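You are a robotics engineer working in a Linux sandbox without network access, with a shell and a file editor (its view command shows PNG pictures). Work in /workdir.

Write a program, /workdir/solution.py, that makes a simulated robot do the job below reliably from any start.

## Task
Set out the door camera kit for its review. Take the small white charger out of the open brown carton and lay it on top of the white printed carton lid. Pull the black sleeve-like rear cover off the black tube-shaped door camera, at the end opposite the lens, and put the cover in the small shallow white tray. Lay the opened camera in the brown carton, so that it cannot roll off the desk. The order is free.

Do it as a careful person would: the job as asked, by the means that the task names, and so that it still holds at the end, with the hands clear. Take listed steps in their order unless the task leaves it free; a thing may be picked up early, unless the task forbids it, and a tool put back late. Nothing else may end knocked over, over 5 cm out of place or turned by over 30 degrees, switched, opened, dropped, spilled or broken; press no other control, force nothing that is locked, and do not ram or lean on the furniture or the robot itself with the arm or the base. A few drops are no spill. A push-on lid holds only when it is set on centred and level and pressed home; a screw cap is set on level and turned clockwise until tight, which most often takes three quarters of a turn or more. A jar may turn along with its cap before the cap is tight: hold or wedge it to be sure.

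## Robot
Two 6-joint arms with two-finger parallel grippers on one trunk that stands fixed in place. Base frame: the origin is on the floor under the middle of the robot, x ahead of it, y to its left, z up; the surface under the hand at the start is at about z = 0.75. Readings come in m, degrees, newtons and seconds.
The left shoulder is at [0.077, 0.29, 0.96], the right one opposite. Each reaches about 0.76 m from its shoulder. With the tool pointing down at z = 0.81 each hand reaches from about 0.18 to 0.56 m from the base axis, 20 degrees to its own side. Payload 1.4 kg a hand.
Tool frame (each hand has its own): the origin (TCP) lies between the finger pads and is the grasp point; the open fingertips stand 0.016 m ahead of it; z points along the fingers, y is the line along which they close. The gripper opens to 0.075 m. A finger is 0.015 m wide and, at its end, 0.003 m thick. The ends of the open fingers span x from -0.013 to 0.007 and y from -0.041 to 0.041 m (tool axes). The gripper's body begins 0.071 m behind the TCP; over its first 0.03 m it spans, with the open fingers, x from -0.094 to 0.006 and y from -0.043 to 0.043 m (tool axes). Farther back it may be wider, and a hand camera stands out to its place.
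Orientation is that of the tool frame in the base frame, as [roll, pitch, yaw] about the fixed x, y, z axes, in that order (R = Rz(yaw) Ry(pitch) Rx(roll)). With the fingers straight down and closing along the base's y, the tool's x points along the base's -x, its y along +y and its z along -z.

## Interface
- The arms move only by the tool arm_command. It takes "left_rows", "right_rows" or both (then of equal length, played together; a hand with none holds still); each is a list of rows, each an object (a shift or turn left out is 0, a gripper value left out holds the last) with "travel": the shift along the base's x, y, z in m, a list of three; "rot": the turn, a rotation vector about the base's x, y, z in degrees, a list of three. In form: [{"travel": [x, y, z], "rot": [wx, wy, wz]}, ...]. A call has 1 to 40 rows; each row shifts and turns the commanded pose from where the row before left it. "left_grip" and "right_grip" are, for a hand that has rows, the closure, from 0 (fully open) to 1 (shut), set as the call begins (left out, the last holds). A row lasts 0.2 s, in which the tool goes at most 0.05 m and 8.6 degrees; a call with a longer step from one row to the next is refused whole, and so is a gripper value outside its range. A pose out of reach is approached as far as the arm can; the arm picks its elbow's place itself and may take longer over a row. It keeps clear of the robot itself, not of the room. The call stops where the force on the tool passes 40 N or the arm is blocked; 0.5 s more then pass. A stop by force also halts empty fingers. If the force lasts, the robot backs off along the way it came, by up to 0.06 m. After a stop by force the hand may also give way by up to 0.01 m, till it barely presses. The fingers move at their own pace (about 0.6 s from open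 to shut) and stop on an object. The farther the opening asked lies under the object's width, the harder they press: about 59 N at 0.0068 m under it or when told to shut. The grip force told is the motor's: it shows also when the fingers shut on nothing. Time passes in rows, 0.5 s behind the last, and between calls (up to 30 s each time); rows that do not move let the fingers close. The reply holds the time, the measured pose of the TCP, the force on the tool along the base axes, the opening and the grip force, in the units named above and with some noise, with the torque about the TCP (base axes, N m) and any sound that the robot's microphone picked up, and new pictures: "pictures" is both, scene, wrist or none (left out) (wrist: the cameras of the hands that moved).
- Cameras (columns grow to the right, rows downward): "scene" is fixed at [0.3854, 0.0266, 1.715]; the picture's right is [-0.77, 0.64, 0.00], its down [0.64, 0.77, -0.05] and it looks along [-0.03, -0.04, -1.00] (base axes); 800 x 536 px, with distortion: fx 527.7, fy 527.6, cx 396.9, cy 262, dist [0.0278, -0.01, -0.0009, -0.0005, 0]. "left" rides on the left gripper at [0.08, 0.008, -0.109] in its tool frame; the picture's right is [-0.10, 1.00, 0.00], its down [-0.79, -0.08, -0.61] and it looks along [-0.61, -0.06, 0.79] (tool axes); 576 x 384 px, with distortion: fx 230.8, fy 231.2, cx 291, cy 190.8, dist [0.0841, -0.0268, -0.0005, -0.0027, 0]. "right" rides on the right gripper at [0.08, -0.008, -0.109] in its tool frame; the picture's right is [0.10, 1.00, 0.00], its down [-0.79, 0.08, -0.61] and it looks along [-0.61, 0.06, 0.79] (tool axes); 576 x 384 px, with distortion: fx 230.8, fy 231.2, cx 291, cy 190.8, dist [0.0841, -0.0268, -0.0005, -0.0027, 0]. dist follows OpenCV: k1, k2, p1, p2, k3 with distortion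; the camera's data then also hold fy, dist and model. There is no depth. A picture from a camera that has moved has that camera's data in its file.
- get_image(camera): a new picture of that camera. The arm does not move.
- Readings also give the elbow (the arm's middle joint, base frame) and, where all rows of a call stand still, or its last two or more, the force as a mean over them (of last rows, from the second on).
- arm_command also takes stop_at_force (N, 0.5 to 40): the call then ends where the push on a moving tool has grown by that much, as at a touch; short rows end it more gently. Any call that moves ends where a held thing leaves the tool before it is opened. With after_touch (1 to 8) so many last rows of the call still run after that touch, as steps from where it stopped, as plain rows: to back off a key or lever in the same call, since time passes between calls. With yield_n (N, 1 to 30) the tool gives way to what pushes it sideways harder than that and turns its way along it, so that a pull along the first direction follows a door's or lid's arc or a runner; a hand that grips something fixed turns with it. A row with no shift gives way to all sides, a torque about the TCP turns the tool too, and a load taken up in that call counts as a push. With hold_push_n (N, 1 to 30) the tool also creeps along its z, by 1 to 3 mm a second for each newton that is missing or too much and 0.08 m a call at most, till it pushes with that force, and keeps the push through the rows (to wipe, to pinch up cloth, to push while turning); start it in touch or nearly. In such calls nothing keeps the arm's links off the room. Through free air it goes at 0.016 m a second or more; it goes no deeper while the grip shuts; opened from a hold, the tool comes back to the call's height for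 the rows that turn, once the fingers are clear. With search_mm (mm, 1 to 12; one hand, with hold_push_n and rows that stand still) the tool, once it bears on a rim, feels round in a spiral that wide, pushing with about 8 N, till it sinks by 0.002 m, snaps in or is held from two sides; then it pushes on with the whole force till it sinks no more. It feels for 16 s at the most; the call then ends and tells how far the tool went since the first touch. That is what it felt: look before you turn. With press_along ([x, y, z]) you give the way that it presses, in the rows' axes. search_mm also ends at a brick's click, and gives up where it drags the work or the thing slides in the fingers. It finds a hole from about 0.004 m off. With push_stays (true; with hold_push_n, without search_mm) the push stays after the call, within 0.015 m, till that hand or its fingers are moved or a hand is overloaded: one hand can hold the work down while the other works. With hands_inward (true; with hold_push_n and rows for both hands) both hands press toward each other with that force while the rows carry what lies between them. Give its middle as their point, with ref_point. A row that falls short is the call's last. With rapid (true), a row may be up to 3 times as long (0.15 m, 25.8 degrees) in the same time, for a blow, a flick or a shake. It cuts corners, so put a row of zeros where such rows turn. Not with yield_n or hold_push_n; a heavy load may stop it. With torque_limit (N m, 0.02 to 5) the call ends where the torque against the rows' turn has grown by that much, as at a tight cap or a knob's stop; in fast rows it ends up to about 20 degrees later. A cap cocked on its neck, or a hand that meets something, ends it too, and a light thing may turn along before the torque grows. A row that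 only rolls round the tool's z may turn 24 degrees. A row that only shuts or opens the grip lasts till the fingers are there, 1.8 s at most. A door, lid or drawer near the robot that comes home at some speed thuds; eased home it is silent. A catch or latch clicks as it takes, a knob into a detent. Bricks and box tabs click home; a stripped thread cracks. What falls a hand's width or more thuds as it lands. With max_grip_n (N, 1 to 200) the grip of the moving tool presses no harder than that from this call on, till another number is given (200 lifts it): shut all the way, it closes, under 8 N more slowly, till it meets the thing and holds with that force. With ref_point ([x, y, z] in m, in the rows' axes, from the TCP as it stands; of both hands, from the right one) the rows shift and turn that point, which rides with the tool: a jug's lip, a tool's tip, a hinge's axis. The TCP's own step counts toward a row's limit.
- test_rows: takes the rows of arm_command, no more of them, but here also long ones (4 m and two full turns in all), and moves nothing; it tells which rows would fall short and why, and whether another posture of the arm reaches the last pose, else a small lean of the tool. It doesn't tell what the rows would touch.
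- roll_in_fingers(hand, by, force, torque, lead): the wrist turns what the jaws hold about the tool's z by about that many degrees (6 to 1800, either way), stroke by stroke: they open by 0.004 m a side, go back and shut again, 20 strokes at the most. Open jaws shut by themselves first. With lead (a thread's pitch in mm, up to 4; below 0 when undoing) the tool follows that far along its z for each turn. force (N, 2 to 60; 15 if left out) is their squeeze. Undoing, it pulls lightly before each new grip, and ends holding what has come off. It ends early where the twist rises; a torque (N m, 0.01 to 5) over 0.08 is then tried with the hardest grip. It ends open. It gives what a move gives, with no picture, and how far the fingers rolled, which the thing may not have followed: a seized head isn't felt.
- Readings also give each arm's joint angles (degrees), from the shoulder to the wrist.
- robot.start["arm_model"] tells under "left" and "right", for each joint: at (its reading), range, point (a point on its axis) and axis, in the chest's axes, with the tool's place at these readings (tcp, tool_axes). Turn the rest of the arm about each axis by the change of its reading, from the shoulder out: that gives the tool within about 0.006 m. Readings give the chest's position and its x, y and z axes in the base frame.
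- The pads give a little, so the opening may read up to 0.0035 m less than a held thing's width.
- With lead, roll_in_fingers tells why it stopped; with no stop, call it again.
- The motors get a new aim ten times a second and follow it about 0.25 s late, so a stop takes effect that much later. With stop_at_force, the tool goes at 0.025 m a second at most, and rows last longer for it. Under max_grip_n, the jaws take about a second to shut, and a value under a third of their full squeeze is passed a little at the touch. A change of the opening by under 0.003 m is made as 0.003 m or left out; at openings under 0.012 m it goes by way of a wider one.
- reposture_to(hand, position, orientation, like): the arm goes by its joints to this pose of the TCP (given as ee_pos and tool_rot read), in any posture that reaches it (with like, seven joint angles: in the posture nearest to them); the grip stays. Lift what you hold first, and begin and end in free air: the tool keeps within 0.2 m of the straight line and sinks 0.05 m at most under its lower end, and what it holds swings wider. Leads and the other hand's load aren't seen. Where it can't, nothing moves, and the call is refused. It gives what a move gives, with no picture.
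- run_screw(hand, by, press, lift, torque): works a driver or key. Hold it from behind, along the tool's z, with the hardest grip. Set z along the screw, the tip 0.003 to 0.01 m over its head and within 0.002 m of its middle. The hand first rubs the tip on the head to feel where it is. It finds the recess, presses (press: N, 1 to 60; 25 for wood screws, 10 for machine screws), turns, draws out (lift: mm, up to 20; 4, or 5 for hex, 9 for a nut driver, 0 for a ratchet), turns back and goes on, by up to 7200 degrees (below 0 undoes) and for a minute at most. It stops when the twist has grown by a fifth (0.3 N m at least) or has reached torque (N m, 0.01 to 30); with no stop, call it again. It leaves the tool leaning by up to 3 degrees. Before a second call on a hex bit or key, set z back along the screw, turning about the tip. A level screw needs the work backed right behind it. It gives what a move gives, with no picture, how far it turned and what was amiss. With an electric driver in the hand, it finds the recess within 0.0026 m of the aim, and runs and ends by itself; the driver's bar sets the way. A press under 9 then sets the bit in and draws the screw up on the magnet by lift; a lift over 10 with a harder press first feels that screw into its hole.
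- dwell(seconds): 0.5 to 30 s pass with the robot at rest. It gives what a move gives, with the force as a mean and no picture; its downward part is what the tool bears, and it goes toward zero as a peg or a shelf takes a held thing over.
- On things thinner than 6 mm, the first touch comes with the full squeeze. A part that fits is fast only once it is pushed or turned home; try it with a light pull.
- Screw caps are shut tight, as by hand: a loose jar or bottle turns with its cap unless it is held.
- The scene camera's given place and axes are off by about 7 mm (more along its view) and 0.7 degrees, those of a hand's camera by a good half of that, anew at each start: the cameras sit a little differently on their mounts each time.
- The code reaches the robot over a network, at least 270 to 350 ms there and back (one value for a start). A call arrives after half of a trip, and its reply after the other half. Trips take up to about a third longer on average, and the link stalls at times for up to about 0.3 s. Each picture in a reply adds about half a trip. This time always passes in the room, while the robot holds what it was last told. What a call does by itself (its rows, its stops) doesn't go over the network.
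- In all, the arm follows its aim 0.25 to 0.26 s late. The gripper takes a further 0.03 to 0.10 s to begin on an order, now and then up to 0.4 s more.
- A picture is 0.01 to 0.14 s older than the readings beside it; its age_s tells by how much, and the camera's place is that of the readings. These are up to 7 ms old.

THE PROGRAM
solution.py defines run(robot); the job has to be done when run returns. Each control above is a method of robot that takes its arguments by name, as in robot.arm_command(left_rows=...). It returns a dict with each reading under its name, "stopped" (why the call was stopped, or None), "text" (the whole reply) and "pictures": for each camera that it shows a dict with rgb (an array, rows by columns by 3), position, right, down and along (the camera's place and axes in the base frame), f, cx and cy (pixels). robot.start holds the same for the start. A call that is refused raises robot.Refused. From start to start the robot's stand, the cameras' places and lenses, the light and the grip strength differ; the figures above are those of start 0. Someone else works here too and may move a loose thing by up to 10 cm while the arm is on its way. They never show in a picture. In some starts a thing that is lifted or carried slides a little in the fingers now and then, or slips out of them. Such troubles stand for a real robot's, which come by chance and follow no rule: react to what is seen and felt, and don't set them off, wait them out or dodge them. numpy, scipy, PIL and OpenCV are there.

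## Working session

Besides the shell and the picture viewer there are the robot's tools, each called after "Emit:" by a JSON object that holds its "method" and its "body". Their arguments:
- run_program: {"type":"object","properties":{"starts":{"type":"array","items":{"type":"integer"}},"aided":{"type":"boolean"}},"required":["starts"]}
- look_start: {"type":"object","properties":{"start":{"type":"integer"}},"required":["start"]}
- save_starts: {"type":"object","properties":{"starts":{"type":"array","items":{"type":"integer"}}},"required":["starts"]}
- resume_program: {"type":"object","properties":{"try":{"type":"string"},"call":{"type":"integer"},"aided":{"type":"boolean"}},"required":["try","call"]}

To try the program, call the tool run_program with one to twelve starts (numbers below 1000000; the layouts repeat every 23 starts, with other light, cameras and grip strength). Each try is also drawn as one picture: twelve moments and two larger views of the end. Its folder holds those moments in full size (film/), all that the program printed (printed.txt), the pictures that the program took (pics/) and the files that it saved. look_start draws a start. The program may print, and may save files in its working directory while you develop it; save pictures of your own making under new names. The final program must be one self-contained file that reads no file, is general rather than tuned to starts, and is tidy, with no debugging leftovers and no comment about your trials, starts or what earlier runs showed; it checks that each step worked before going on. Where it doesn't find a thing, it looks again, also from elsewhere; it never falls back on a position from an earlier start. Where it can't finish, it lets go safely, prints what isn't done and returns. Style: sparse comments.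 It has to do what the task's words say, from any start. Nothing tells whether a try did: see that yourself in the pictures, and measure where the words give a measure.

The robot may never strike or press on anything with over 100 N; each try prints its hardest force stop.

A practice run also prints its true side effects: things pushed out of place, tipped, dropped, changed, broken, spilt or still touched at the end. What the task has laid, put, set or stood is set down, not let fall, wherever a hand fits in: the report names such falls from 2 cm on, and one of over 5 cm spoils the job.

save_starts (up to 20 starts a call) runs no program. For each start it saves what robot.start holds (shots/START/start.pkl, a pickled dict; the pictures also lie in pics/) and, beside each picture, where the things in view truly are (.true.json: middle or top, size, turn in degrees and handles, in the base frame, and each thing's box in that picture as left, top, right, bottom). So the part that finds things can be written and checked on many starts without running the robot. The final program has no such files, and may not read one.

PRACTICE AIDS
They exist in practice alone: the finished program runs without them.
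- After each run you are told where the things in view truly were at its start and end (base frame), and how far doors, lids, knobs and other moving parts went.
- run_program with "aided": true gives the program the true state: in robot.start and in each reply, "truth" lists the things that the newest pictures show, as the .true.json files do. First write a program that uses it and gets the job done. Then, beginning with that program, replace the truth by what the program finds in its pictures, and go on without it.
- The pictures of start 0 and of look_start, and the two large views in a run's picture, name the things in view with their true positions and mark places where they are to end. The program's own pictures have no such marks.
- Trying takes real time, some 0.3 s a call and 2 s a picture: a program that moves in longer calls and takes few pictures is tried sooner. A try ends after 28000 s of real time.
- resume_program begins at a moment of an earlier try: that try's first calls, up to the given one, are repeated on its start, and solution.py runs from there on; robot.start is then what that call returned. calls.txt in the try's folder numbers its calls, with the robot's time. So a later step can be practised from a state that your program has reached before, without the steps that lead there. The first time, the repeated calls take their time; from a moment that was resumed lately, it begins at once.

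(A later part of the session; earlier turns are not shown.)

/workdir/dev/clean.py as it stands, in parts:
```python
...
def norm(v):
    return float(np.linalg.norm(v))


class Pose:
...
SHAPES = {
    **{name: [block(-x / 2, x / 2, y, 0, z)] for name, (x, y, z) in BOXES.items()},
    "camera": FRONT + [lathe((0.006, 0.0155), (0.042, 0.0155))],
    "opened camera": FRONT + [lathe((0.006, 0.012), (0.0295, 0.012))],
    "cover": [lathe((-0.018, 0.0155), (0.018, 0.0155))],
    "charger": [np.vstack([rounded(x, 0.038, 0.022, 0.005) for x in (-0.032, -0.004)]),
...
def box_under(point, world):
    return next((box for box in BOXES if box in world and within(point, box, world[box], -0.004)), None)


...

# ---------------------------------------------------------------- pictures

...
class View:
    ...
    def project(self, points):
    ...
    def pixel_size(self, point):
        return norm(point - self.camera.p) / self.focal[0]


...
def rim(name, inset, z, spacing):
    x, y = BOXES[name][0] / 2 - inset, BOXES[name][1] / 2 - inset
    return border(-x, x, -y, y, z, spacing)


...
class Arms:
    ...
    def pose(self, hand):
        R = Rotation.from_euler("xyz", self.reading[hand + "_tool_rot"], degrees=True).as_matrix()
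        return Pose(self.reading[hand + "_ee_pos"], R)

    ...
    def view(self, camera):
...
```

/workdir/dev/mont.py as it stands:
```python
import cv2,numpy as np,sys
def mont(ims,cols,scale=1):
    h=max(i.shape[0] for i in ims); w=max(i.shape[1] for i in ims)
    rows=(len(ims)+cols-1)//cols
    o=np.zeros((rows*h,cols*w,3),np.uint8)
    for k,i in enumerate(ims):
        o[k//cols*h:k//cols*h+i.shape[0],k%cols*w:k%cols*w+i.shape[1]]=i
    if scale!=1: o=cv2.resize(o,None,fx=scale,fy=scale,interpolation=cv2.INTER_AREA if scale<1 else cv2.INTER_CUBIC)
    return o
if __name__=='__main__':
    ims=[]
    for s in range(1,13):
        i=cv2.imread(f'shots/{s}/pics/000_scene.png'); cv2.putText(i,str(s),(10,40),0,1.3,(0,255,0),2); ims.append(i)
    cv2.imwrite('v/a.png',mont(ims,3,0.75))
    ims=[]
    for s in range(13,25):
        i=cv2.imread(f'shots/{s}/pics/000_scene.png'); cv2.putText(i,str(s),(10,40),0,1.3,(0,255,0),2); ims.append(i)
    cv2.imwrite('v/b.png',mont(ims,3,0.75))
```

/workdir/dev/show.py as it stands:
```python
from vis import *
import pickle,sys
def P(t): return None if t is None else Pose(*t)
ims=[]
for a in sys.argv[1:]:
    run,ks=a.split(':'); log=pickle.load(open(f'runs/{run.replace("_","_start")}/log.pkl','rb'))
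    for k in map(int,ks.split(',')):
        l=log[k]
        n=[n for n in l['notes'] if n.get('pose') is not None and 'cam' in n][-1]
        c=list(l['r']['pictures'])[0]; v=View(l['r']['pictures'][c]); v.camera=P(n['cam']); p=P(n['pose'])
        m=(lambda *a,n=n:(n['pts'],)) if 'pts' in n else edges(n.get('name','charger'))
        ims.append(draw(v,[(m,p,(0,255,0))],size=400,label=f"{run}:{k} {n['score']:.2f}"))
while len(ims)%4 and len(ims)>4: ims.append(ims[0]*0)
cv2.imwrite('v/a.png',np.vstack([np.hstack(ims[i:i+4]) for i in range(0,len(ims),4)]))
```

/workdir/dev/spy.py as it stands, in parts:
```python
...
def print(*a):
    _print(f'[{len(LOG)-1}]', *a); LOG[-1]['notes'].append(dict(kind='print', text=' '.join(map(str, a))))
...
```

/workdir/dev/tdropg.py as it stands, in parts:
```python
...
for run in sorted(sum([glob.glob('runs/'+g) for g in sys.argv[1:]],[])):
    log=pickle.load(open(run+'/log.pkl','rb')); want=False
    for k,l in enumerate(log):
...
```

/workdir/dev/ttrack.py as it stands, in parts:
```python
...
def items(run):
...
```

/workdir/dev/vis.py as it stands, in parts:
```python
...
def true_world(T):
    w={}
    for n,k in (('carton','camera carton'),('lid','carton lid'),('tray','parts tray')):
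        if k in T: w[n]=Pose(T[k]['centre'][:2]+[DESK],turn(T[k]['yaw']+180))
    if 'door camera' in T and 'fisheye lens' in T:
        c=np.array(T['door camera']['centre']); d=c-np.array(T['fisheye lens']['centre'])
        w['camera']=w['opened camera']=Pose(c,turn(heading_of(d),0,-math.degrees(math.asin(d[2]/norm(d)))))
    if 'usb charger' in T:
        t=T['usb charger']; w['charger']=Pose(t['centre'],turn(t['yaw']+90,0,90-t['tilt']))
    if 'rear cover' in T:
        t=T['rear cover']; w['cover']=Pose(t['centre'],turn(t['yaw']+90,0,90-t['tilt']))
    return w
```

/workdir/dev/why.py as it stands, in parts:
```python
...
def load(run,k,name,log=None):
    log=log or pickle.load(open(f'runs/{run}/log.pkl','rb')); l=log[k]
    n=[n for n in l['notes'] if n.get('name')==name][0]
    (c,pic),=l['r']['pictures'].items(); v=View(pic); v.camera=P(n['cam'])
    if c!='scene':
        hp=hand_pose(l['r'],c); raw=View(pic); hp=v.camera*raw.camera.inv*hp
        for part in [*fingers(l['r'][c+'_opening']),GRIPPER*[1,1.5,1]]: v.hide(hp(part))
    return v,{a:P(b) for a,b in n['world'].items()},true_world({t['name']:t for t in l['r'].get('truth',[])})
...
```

View /workdir/v/b.png

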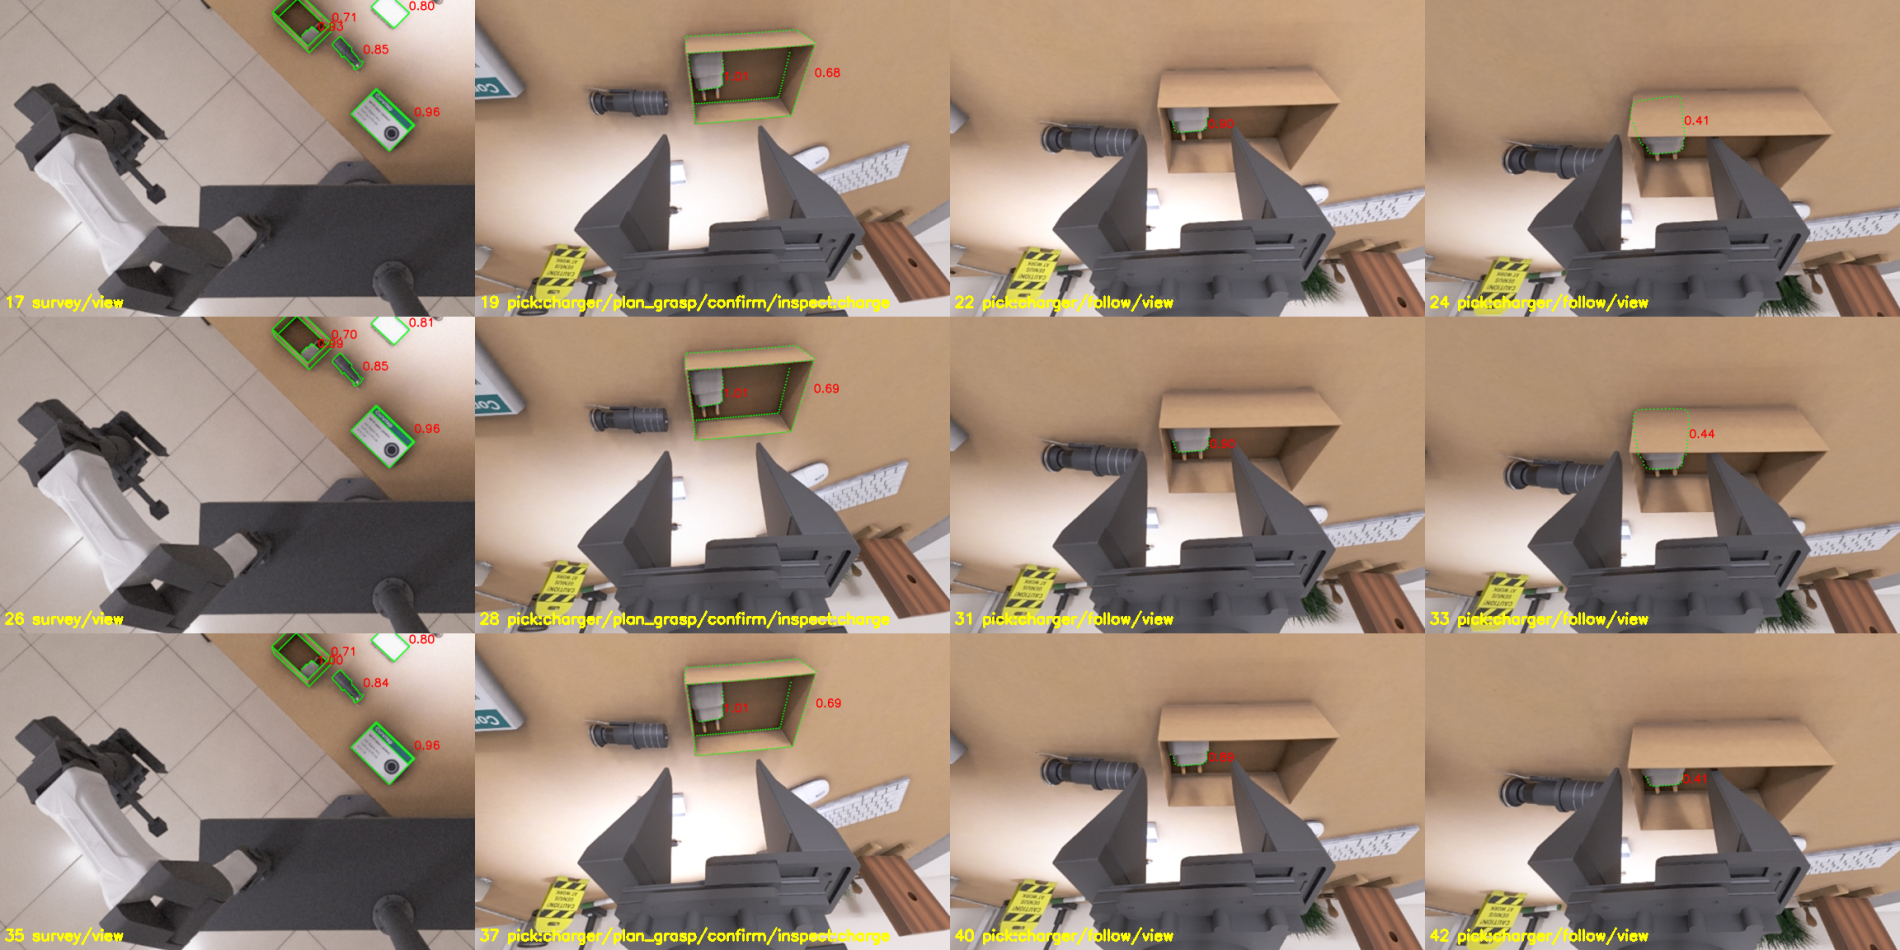

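```bash
cd /workdir && export OMP_NUM_THREADS=1 && python3 dev/lv.py 030_start63 33 44 | cut -c1-250; python3 dev/lv.py 030_start62 31 38 | cut -c1-300;  python3 dev/show.py 030_63:34,36,38,40 030_62:32,34,36 030_47:23,25,106,135,137 030_61:21,23 030_66:34,36
```

```text
34 survey/view  |carton 0.72 d[-21  6  0] h0 |carton 0.72 d[-21  6  0] h0 |lid 0.95 d[-17  8  0] h0 |tray 0.90 [ 0.6   -0.019  0.75 ] |onlid 0.00 |charge 0.48 d[-22  7  1] h-2  
36 survey/hunt:charger/inspect:charger/view  |charge 0.31 d[-163 -178  7] h149  
38 survey/hunt:charger/inspect:charger/view  |carton 0.64 d[-3 0 -4] h2 |charge 0.75 d[-10 12 20] h110 |camera 0.85 d[-22  8  0] h-1  
40 pick:charger/plan_grasp/confirm/inspect:charger/view  |carton 0.72 d[ 0 1 -2] h2 |charge 0.44 d[-11  6 21] h172 |charge 0.44 d[-11  6 21] h172 !!Looking again: the charger is not where it was thought to be.  
42 survey/view  |carton 0.71 d[-21  6  0] h0 |carton 0.72 d[-21  6  0] h0 |lid 0.95 d[-17  8  0] h0 |tray 0.90 [ 0.6   -0.019  0.75 ] |onlid 0.00 |charge 0.60 d[233 -37 -1] h-167  
32 survey/view  |carton 0.71 d[-8 -5 -1] h-1 |lid 0.89 d[-5 -1 -1] h-0 |tray 0.89 [ 0.576 -0.064  0.75 ] |onlid 0.00 |charge 0.47 d[-9 0 8] h-178  
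34 survey/hunt:charger/inspect:charger/view  |charge 0.37 d[11 -3 0] h178  
36 survey/hunt:charger/inspect:charger/view  |carton 0.70 d[ 3 2 -1] h-1 |charge 0.92 d[ 0 -1 0] h180  Traceback (most recent call last):
  File "/workdir/dev/show.py", line 9, in <module>
    n=[n for n in l['notes'] if n.get('pose') is not None and 'cam' in n][-1]
      ~~~~~~~~~~~~~~~~~~~~~~~~~~~~~~~~~~~~~~~~~~~~~~~~~~~~~~~~~~~~~~~~~~~^^^^
IndexError: list index out of range
```

View /workdir/v/a.png

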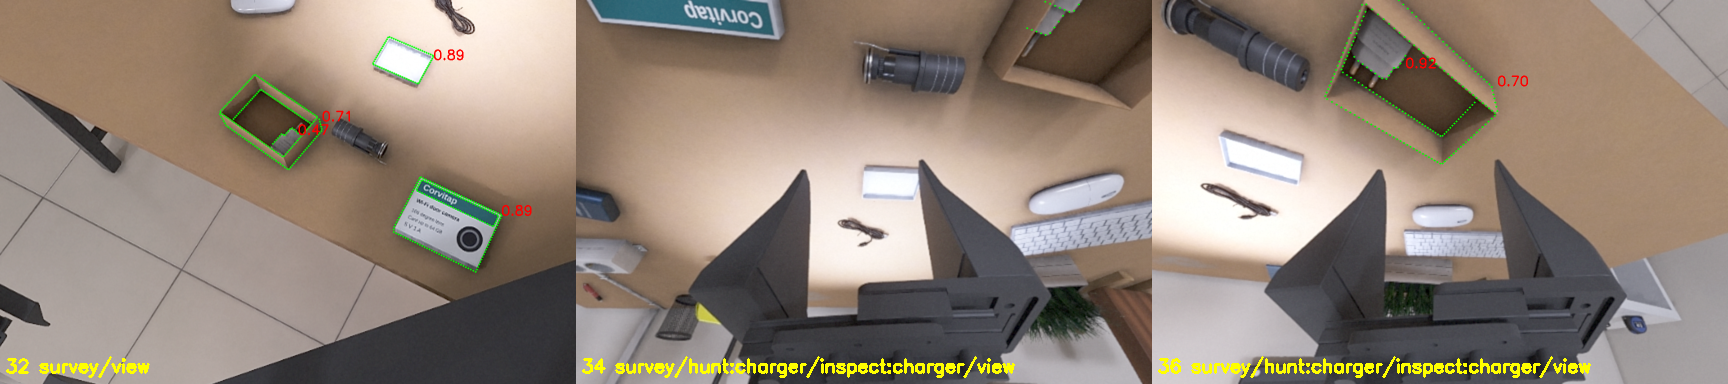

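```bash
cd /workdir && export OMP_NUM_THREADS=1 && python3 dev/lv.py 030_start62 36 42 | cut -c1-300;  python3 dev/show.py 030_63:34,38,40 030_62:32,36,38 030_47:23,25,106 030_61:21,23 030_66:34; python3 dev/lv.py 030_start47 126 146 -v | cut -c1-220;  python3 dev/show.py 030_63:34,38,40 030_62:32,36,38 030_47:23,25,106 030_61:21,23 030_66:34
```

```text
36 survey/hunt:charger/inspect:charger/view  |carton 0.70 d[ 3 2 -1] h-1 |charge 0.92 d[ 0 -1 0] h180  
38 survey/hunt:charger/inspect:charger/view  |carton 0.66 d[ 4 -1 2] h-2 |charge 0.55 d[ 2 -1 2] h180 |charge 0.55 d[ 2 -1 2] h180  
41 survey/hunt:charger/inspect:charger/view  |tray 0.95 d[-5 -2 -2] h0 |charge 0.21 d[38 8 0] h59 |charge 0.36 d[ 174 -354 -13] h-84  
126 pick:charger/follow/view  |charge 0.56 d[-8 4 10] h-73 !!Looking again: the charger does not lie under the hand as expected.  
127 survey/stand_by  l[0.24  0.498 0.98 ] lag[ 0 -2  0] o51.5 F[-1 -3 -2]  
128 survey/view  |carton 0.64 d[-1 11 0] h-179 |lid 0.94 d[ 3 12 0] h0 |tray 0.88 [ 0.586 -0.049  0.75 ] |charge 0.94 d[-1 13 1] h-79 |camera 0.80 [0.467 0.065 0.767]  
129 pick:charger/plan_grasp/confirm/inspect:charger/travel  l[0.517 0.158 0.907] lag[ 0 -3  2] o51.5 F[-8  3 -2]  
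130 pick:charger/plan_grasp/confirm/inspect:charger/view  |carton 0.65 d[-2 -5 11] h178 |charge 0.95 d[ 1 -4 11] h-74  
131 pick:charger/travel  l[0.519 0.154 0.844] lag[ 1 -4  5] o51.5 F[-6  1  2]  
132 pick:charger/settle  l[0.518 0.158 0.838] lag[ 0 -3  4] o51.5 F[-3  0  1]  
133 pick:charger/follow/view  |charge 0.76 d[11 -7 8] h-66  
134 pick:charger/settle  l[0.527 0.151 0.802] lag[ 0 -4  4] o51.5 F[-7  3  1]  
135 pick:charger/follow/view  |charge 0.74 d[ 14 -11  0] h-65  
136 pick:charger/sink/settle  l[0.528 0.15  0.782] lag[-2 -3  3] o51.5 F[-6  2  1]  
137 pick:charger/sink/settle  l[0.534 0.147 0.778] lag[ 2 -5  8] o51.5 F[0 0 1]  
138 pick:charger/sink/settle  l[0.529 0.149 0.768] lag[ 2 -4  4] o51.5 F[12 -3  1]  
139 pick:charger/sink/settle  l[0.529 0.149 0.768] lag[ 1 -4  0] o51.5 F[ 8 -3  1]  
140 pick:charger/grip  l[0.529 0.15  0.769] lag[ 1 -3  1] o21.4 F[ 6 -3  1]  
141 pd:charger/line_up/confirm/inspect:lid/travel  l[ 0.298 -0.016  0.895] lag[  0   1 -11] o21.4 F[ 0 -1 -3]  
142 pd:charger/line_up/confirm/inspect:lid/view  |lid 0.89 d[ -3 -17  7] h-1 |lid 0.88 d[ -3 -17  7] h-1  
143 pd:charger/line_up/travel  l[ 0.296 -0.038  0.852] lag[ 1 -3  0] o21.4 F[-1  1  0]  
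144 pd:charger/line_up/settle  l[ 0.294 -0.034  0.848] lag[ 1 -2 -3] o21.4 F[-1  2  0]  
145 pd:charger/line_up/view  |lid 0.80 d[ -6 -17  8] h-2  Traceback (most recent call last):
  File "/workdir/dev/show.py", line 9, in <module>
    n=[n for n in l['notes'] if n.get('pose') is not None and 'cam' in n][-1]
      ~~~~~~~~~~~~~~~~~~~~~~~~~~~~~~~~~~~~~~~~~~~~~~~~~~~~~~~~~~~~~~~~~~~^^^^
IndexError: list index out of range
Traceback (most recent call last):
  File "/workdir/dev/show.py", line 9, in <module>
    n=[n for n in l['notes'] if n.get('pose') is not None and 'cam' in n][-1]
      ~~~~~~~~~~~~~~~~~~~~~~~~~~~~~~~~~~~~~~~~~~~~~~~~~~~~~~~~~~~~~~~~~~~^^^^
IndexError: list index out of range
```

View /workdir/v/a.png

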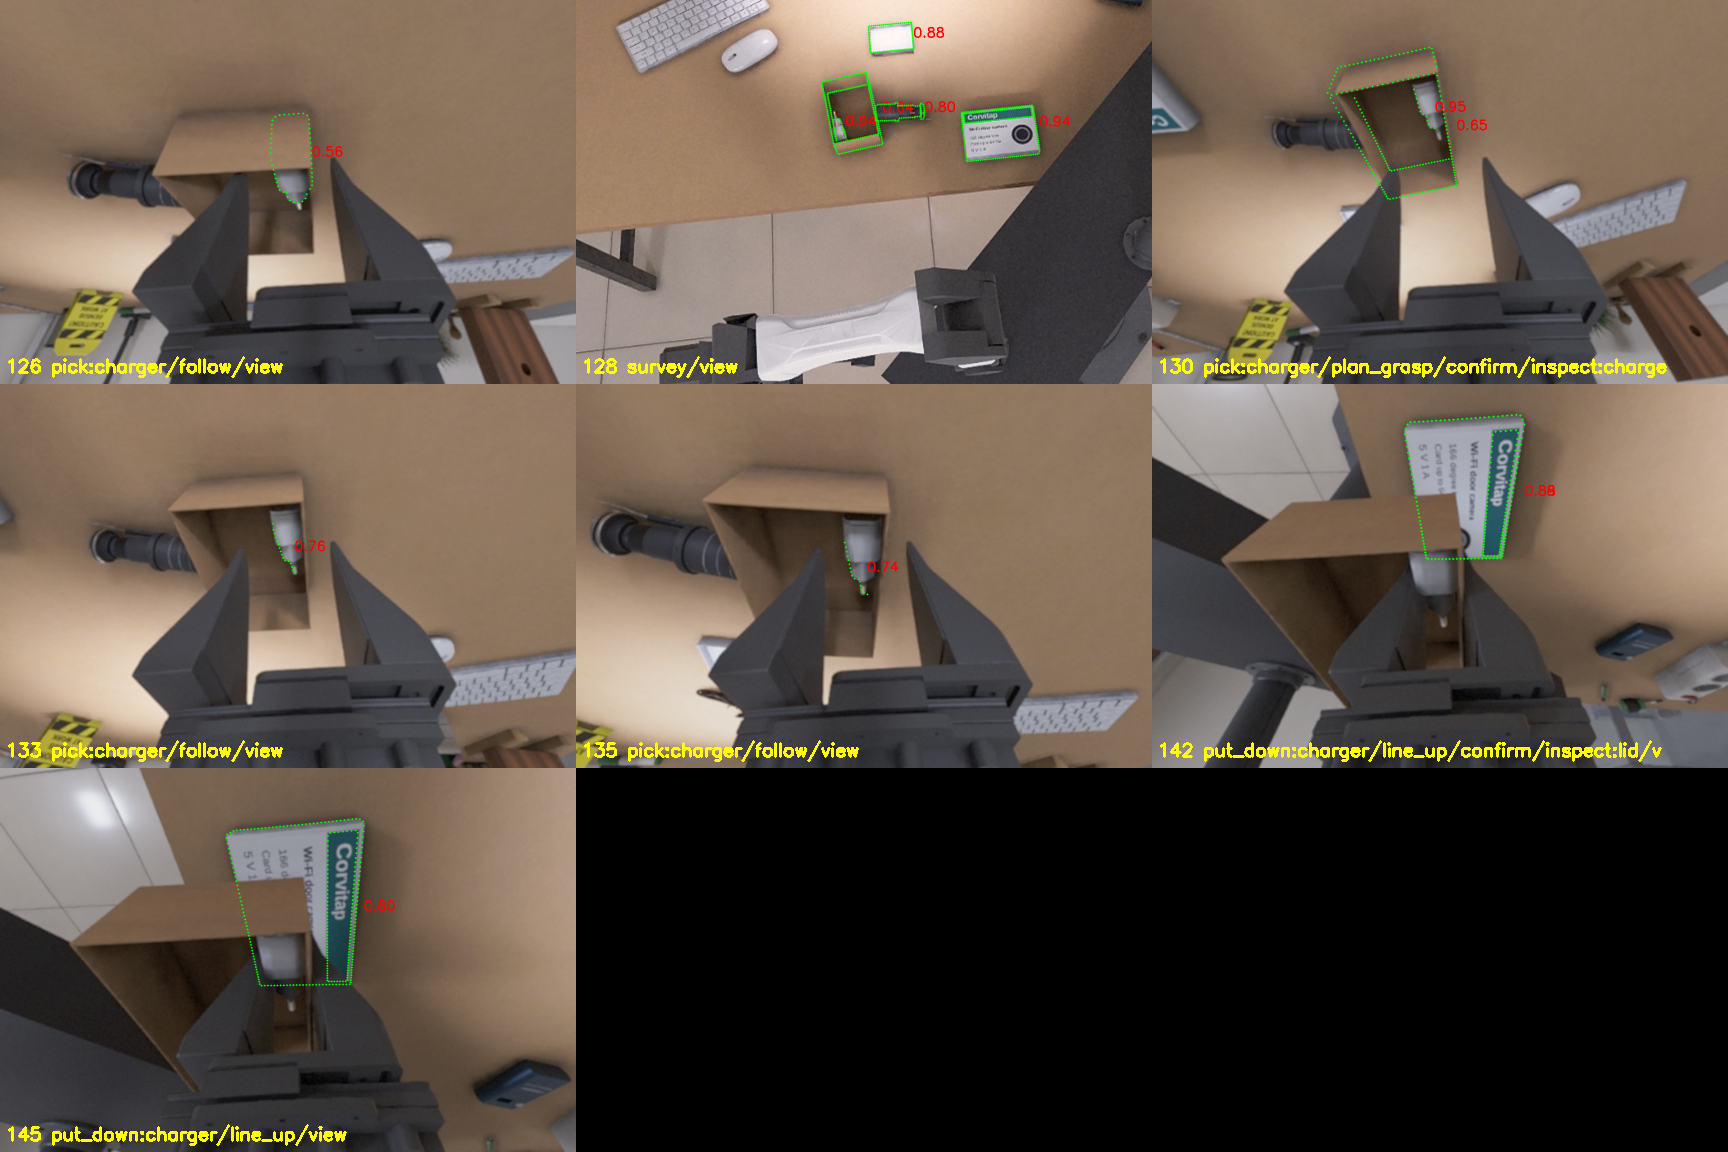

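```bash
cd /workdir && export OMP_NUM_THREADS=1 && cat > dev/ttone3.py <<'E'
from vis import *
import pickle,sys,glob
def P(t): return None if t is None else Pose(*t)
def stats(view,name,pose,world):
    def painted(parts):
        mask = np.zeros(view.pixels.shape[:2], np.uint8)
        for part in parts: cv2.fillConvexPoly(mask, cv2.convexHull(np.round(view.project(part) * 8).astype(np.int32)), 1, shift=3)
        return mask
    face=lambda z: painted([world['carton'](rim("carton", 0.002, z, 0.005)[0])])>0
    shape=painted(map(pose,SHAPES[name])); shown=(view.pixels[...,3]>0)&face(.05)
    gap = cv2.distanceTransform(1 - shape, cv2.DIST_L2, 3) * view.pixel_size(pose.p)
    inner, outer = (np.log(view.pixels[part & shown, :3]) for part in (gap == 0, (gap > 0.002) & (gap < 0.014)))
    if min(len(inner),len(outer))<20: return None
    allc=np.log(view.pixels[shown&(gap>0.002),:3])
    r,_,b=np.median(inner,0)
    return r-b, np.median(outer[:,0])-np.median(inner[:,0]), np.median(outer[:,2])-b, np.percentile(outer[:,0],25)-r, np.median(allc[:,2])-b
R={'charger':[],'opened camera':[]}
for run in sorted(sum([glob.glob('runs/'+g) for g in sys.argv[1:]],[])):
    try: log=pickle.load(open(run+'/log.pkl','rb'))
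    except Exception: continue
    T={}; seen=set()
    for k,l in enumerate(log):
        T.update({t['name']:t for t in l['r'].get('truth',[])}); tw=true_world(T)
        for n in l['notes']:
            if n['kind']=='fit' and n['name'] in R and n['pose'] is not None and 'world' in n and n['name'] in tw:
                w={a:P(b) for a,b in n['world'].items()}; p=P(n['pose'])
                if box_under(p.p,w)!='carton' or norm((p.p-tw[n['name']].p)[:2])>.03: continue
                c,pic=list(l['r']['pictures'].items())[0]; key=(n['name'],tuple(np.round(p.p/.01)),tuple(np.round(n['cam'][0]/.03)))
                if key in seen: continue
                seen.add(key); v=View(pic); v.camera=P(n['cam']); s=stats(v,'charger' if n['name']=='charger' else n['name'],p,w)
                if s: R[n['name']].append((*s,run[5:].replace('start','')+':'+str(k)))
np.set_printoptions(precision=2,suppress=True,linewidth=200)
for n,r in R.items():
    a=np.array([x[:5] for x in r]); print(n,len(a)); print(np.percentile(a,[0,1,5,50,95,99,100],axis=0).T)
for x in sorted(R['charger'],key=lambda x:-x[1])[:12]: print(np.array(x[:5]),x[5])
E
python3 dev/ttone3.py '02[1-9]_*' '030_*'
```

```text
charger 320
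[[-0.17 -0.12 -0.09  0.01  0.17  0.27  0.29]
 [-1.61 -1.59 -1.55 -1.07 -0.47 -0.42  0.04]
 [-2.45 -2.42 -2.34 -1.67 -1.06 -0.85  0.02]
 [-1.84 -1.74 -1.67 -1.29 -0.62 -0.53 -0.  ]
 [-2.36 -2.36 -2.24 -1.6  -0.94 -0.5   0.18]]
opened camera 75
[[-0.05 -0.05 -0.01  0.11  0.25  0.29  0.3 ]
 [-0.31 -0.31 -0.22 -0.08  0.15  0.17  0.18]
 [-0.93 -0.87 -0.82 -0.61 -0.37 -0.32 -0.26]
 [-0.53 -0.5  -0.41 -0.25 -0.11 -0.07  0.  ]
 [-0.63 -0.63 -0.58 -0.42 -0.19 -0.16 -0.12]]
[ 0.12  0.04  0.02 -0.08  0.18] 029_62:172
[ 0.29  0.    0.01 -0.    0.03] 030_47:222
[ 0.29 -0.    0.   -0.01  0.03] 030_47:239
[ 0.12 -0.42 -0.99 -0.53 -0.5 ] 030_62:46
[ 0.13 -0.43 -1.06 -0.59 -0.96] 030_63:67
[ 0.1  -0.43 -1.   -0.53 -0.55] 030_62:122
[-0.   -0.44 -1.05 -0.6  -0.93] 030_62:38
[ 0.   -0.44 -1.05 -0.62 -0.95] 029_62:139
[ 0.14 -0.44 -1.05 -0.58 -0.97] 030_63:40
[ 0.   -0.44 -1.07 -0.6  -0.95] 029_62:129
[ 0.03 -0.45 -1.04 -0.62 -0.91] 029_62:164
[-0.   -0.45 -1.06 -0.62 -0.92] 029_62:187
```

```bash
cd /workdir; ls; wc -l src/*.py; cat build.sh; cat src/a_head.py
```

```text
build.sh
dev
drop.sh
inj.sh
pics
runs
shots
solution.py
src
start0
v
  156 src/a_head.py
  401 src/b_vision.py
  411 src/c_motion.py
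  293 src/d_job.py
 1261 total
#!/bin/bash
cd /workdir
cat src/a_head.py src/b_vision.py src/c_motion.py src/d_job.py > dev/clean.py
if [ "$1" = final ]; then cp dev/clean.py solution.py; else cat dev/clean.py dev/spy.py > solution.py; fi
python3 -m py_compile solution.py && wc -l solution.py; rm -rf __pycache__
"""Sets out the door camera kit: charger on the lid, rear cover in the tray, camera in the carton."""
import contextlib
import itertools
import math

import cv2
import numpy as np
from scipy.spatial.transform import Rotation

DESK = 0.75
UP = np.array([0.0, 0.0, 1.0])
HANDS = ("left", "right")
SIDE = {"left": 1, "right": -1}
OTHER = {"left": "right", "right": "left"}


class Retry(Exception):
    """A step did not work; the desk has to be looked over again."""


# ---------------------------------------------------------------- geometry

def turn(heading=0.0, roll=0.0, dip=0.0):
    """Frame whose x points along a heading and dips below level; roll is about the heading."""
    h, r, d = math.radians(heading), math.radians(roll), math.radians(dip)
    ch, sh, cr, sr, cd, sd = math.cos(h), math.sin(h), math.cos(r), math.sin(r), math.cos(d), math.sin(d)
    return (np.array([[ch, -sh * cr, sh * sr], [sh, ch * cr, -ch * sr], [0, sr, cr]])
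            @ np.array([[cd, 0, sd], [0, 1, 0], [-sd, 0, cd]]))


def tool(heading, tilt=0.0, roll=0.0):
    """Fingers down, then tilted toward a heading and rolled about it; they close across it."""
    return turn(heading, roll, -tilt) * [-1, 1, -1]


def spin(vector):
    return Rotation.from_rotvec(vector).as_matrix()


def angle_between(a, b):
    return Rotation.from_matrix(a @ b.T).as_rotvec(degrees=True)


def heading_of(v):
    return math.degrees(math.atan2(v[1], v[0]))


def facing(pose):
    """The heading of a pose of the tool."""
    return heading_of(pose.R[:, 1]) - 90


def wrap(angle):
    return (angle + 180) % 360 - 180


def norm(v):
    return float(np.linalg.norm(v))


class Pose:
    def __init__(self, p, R=np.eye(3)):
        self.p, self.R = np.array(p, float), R

    def __call__(self, points):
        return np.asarray(points) @ self.R.T + self.p

    def __mul__(self, other):
        return Pose(self(other.p), self.R @ other.R)

    def __add__(self, shift):
        return Pose(self.p + shift, self.R)

    def __sub__(self, shift):
        return Pose(self.p - shift, self.R)

    @property
    def inv(self):
        return Pose(-self.p @ self.R, self.R.T)

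    @property
    def heading(self):
        return heading_of(self.R[:, 0])


# ---------------------------------------------------------------- the kit

def block(x0, x1, width, z0, z1):
    return np.array(list(itertools.product((x0, x1), (-width / 2, width / 2), (z0, z1))))


def lathe(*profile):
    a = np.linspace(0, 2 * np.pi, 24, endpoint=False)
    return np.vstack([np.c_[np.full(24, x), r * np.cos(a), r * np.sin(a)] for x, r in profile])


def rounded(x, width, thickness, radius):
    a = np.radians(np.add.outer([0, 90, 180, 270], [1, 30, 60, 89]).ravel())
    y = np.sign(np.cos(a)) * (width / 2 - radius) + radius * np.cos(a)
    z = np.sign(np.sin(a)) * (thickness / 2 - radius) + radius * np.sin(a)
    return np.c_[np.full(16, x), y, z]


# Boxes have their origin in the middle of the foot. The camera's x runs from the lens to the
# rear, the cover's from the open end to the shut one, the charger's from the socket to the pins.
BOXES = {"carton": (0.130, 0.085, 0.050), "lid": (0.136, 0.091, 0.022), "tray": (0.085, 0.060, 0.010)}
FRONT = [lathe((-0.049, 0.006), (-0.0455, 0.015), (-0.0415, 0.015)), lathe((-0.0415, 0.010), (-0.029, 0.010)),
         lathe((-0.029, 0.0115), (0.001, 0.0118)), lathe((0.001, 0.0175), (0.006, 0.0175))]
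LENS = lathe((-0.0462, 0.0122))
ANTENNA_TIP = (-0.063, 0, 0)
SHAPES = {
    **{name: [block(-x / 2, x / 2, y, 0, z)] for name, (x, y, z) in BOXES.items()},
    "camera": FRONT + [lathe((0.006, 0.0155), (0.042, 0.0155))],
    "opened camera": FRONT + [lathe((0.006, 0.012), (0.0295, 0.012))],
    "cover": [lathe((-0.018, 0.0155), (0.018, 0.0155))],
    "charger": [np.vstack([rounded(x, 0.038, 0.022, 0.005) for x in (-0.032, -0.004)]),
                np.vstack([rounded(x, 0.034, 0.014, 0.0065) for x in (-0.004, 0.0135)])],
}
POINTS = {name: np.vstack(parts) for name, parts in SHAPES.items()}
POINTS["charger"] = np.vstack([POINTS["charger"], block(0.0135, 0.032, 0.022, -0.002, 0.002)])
for _name in ("camera", "opened camera"):
    POINTS[_name] = np.vstack([POINTS[_name], ANTENNA_TIP])
COVER_AT = 0.024
LEAN = 59
GOALS = {"charger": "lid", "cover": "tray", "opened camera": "carton"}
FLOORS = {"lid": 0.022, "tray": 0.0015, "carton": 0.002}

# Sections of a finger in the tool frame: z, its least and greatest x, its thickness.
FINGER = [(0.016, -0.003, 0.007, 0.0025), (0.004, -0.015, 0.007, 0.005), (-0.012, -0.025, 0.007, 0.0075),
          (-0.035, -0.044, 0.007, 0.016), (-0.06, -0.09, 0.007, 0.024)]


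def fingers(opening, sections=None):
    return [np.array([(x, side * (opening / 2 + y), z) for z, *xs, thick in FINGER[:sections] for x in xs for y in (0, thick)])
            for side in (-1, 1)]


def resting(name, xy, R, floor=DESK):
    """The pose in which a thing, turned by R, touches a level floor."""
    return Pose([xy[0], xy[1], floor - (POINTS[name] @ R[2]).min()], R)


def standing(pose):
    return abs(pose.R[2, 0]) > 0.7


def within(points, name, pose, margin=0.0):
    return (np.abs(pose.inv(points)[..., :2]) < np.array(BOXES[name][:2]) / 2 - margin).all(-1)


def box_under(point, world):
    return next((box for box in BOXES if box in world and within(point, box, world[box], -0.004)), None)


def floor_of(box, world):
    return DESK if box is None else world[box].p[2] + FLOORS[box]
```

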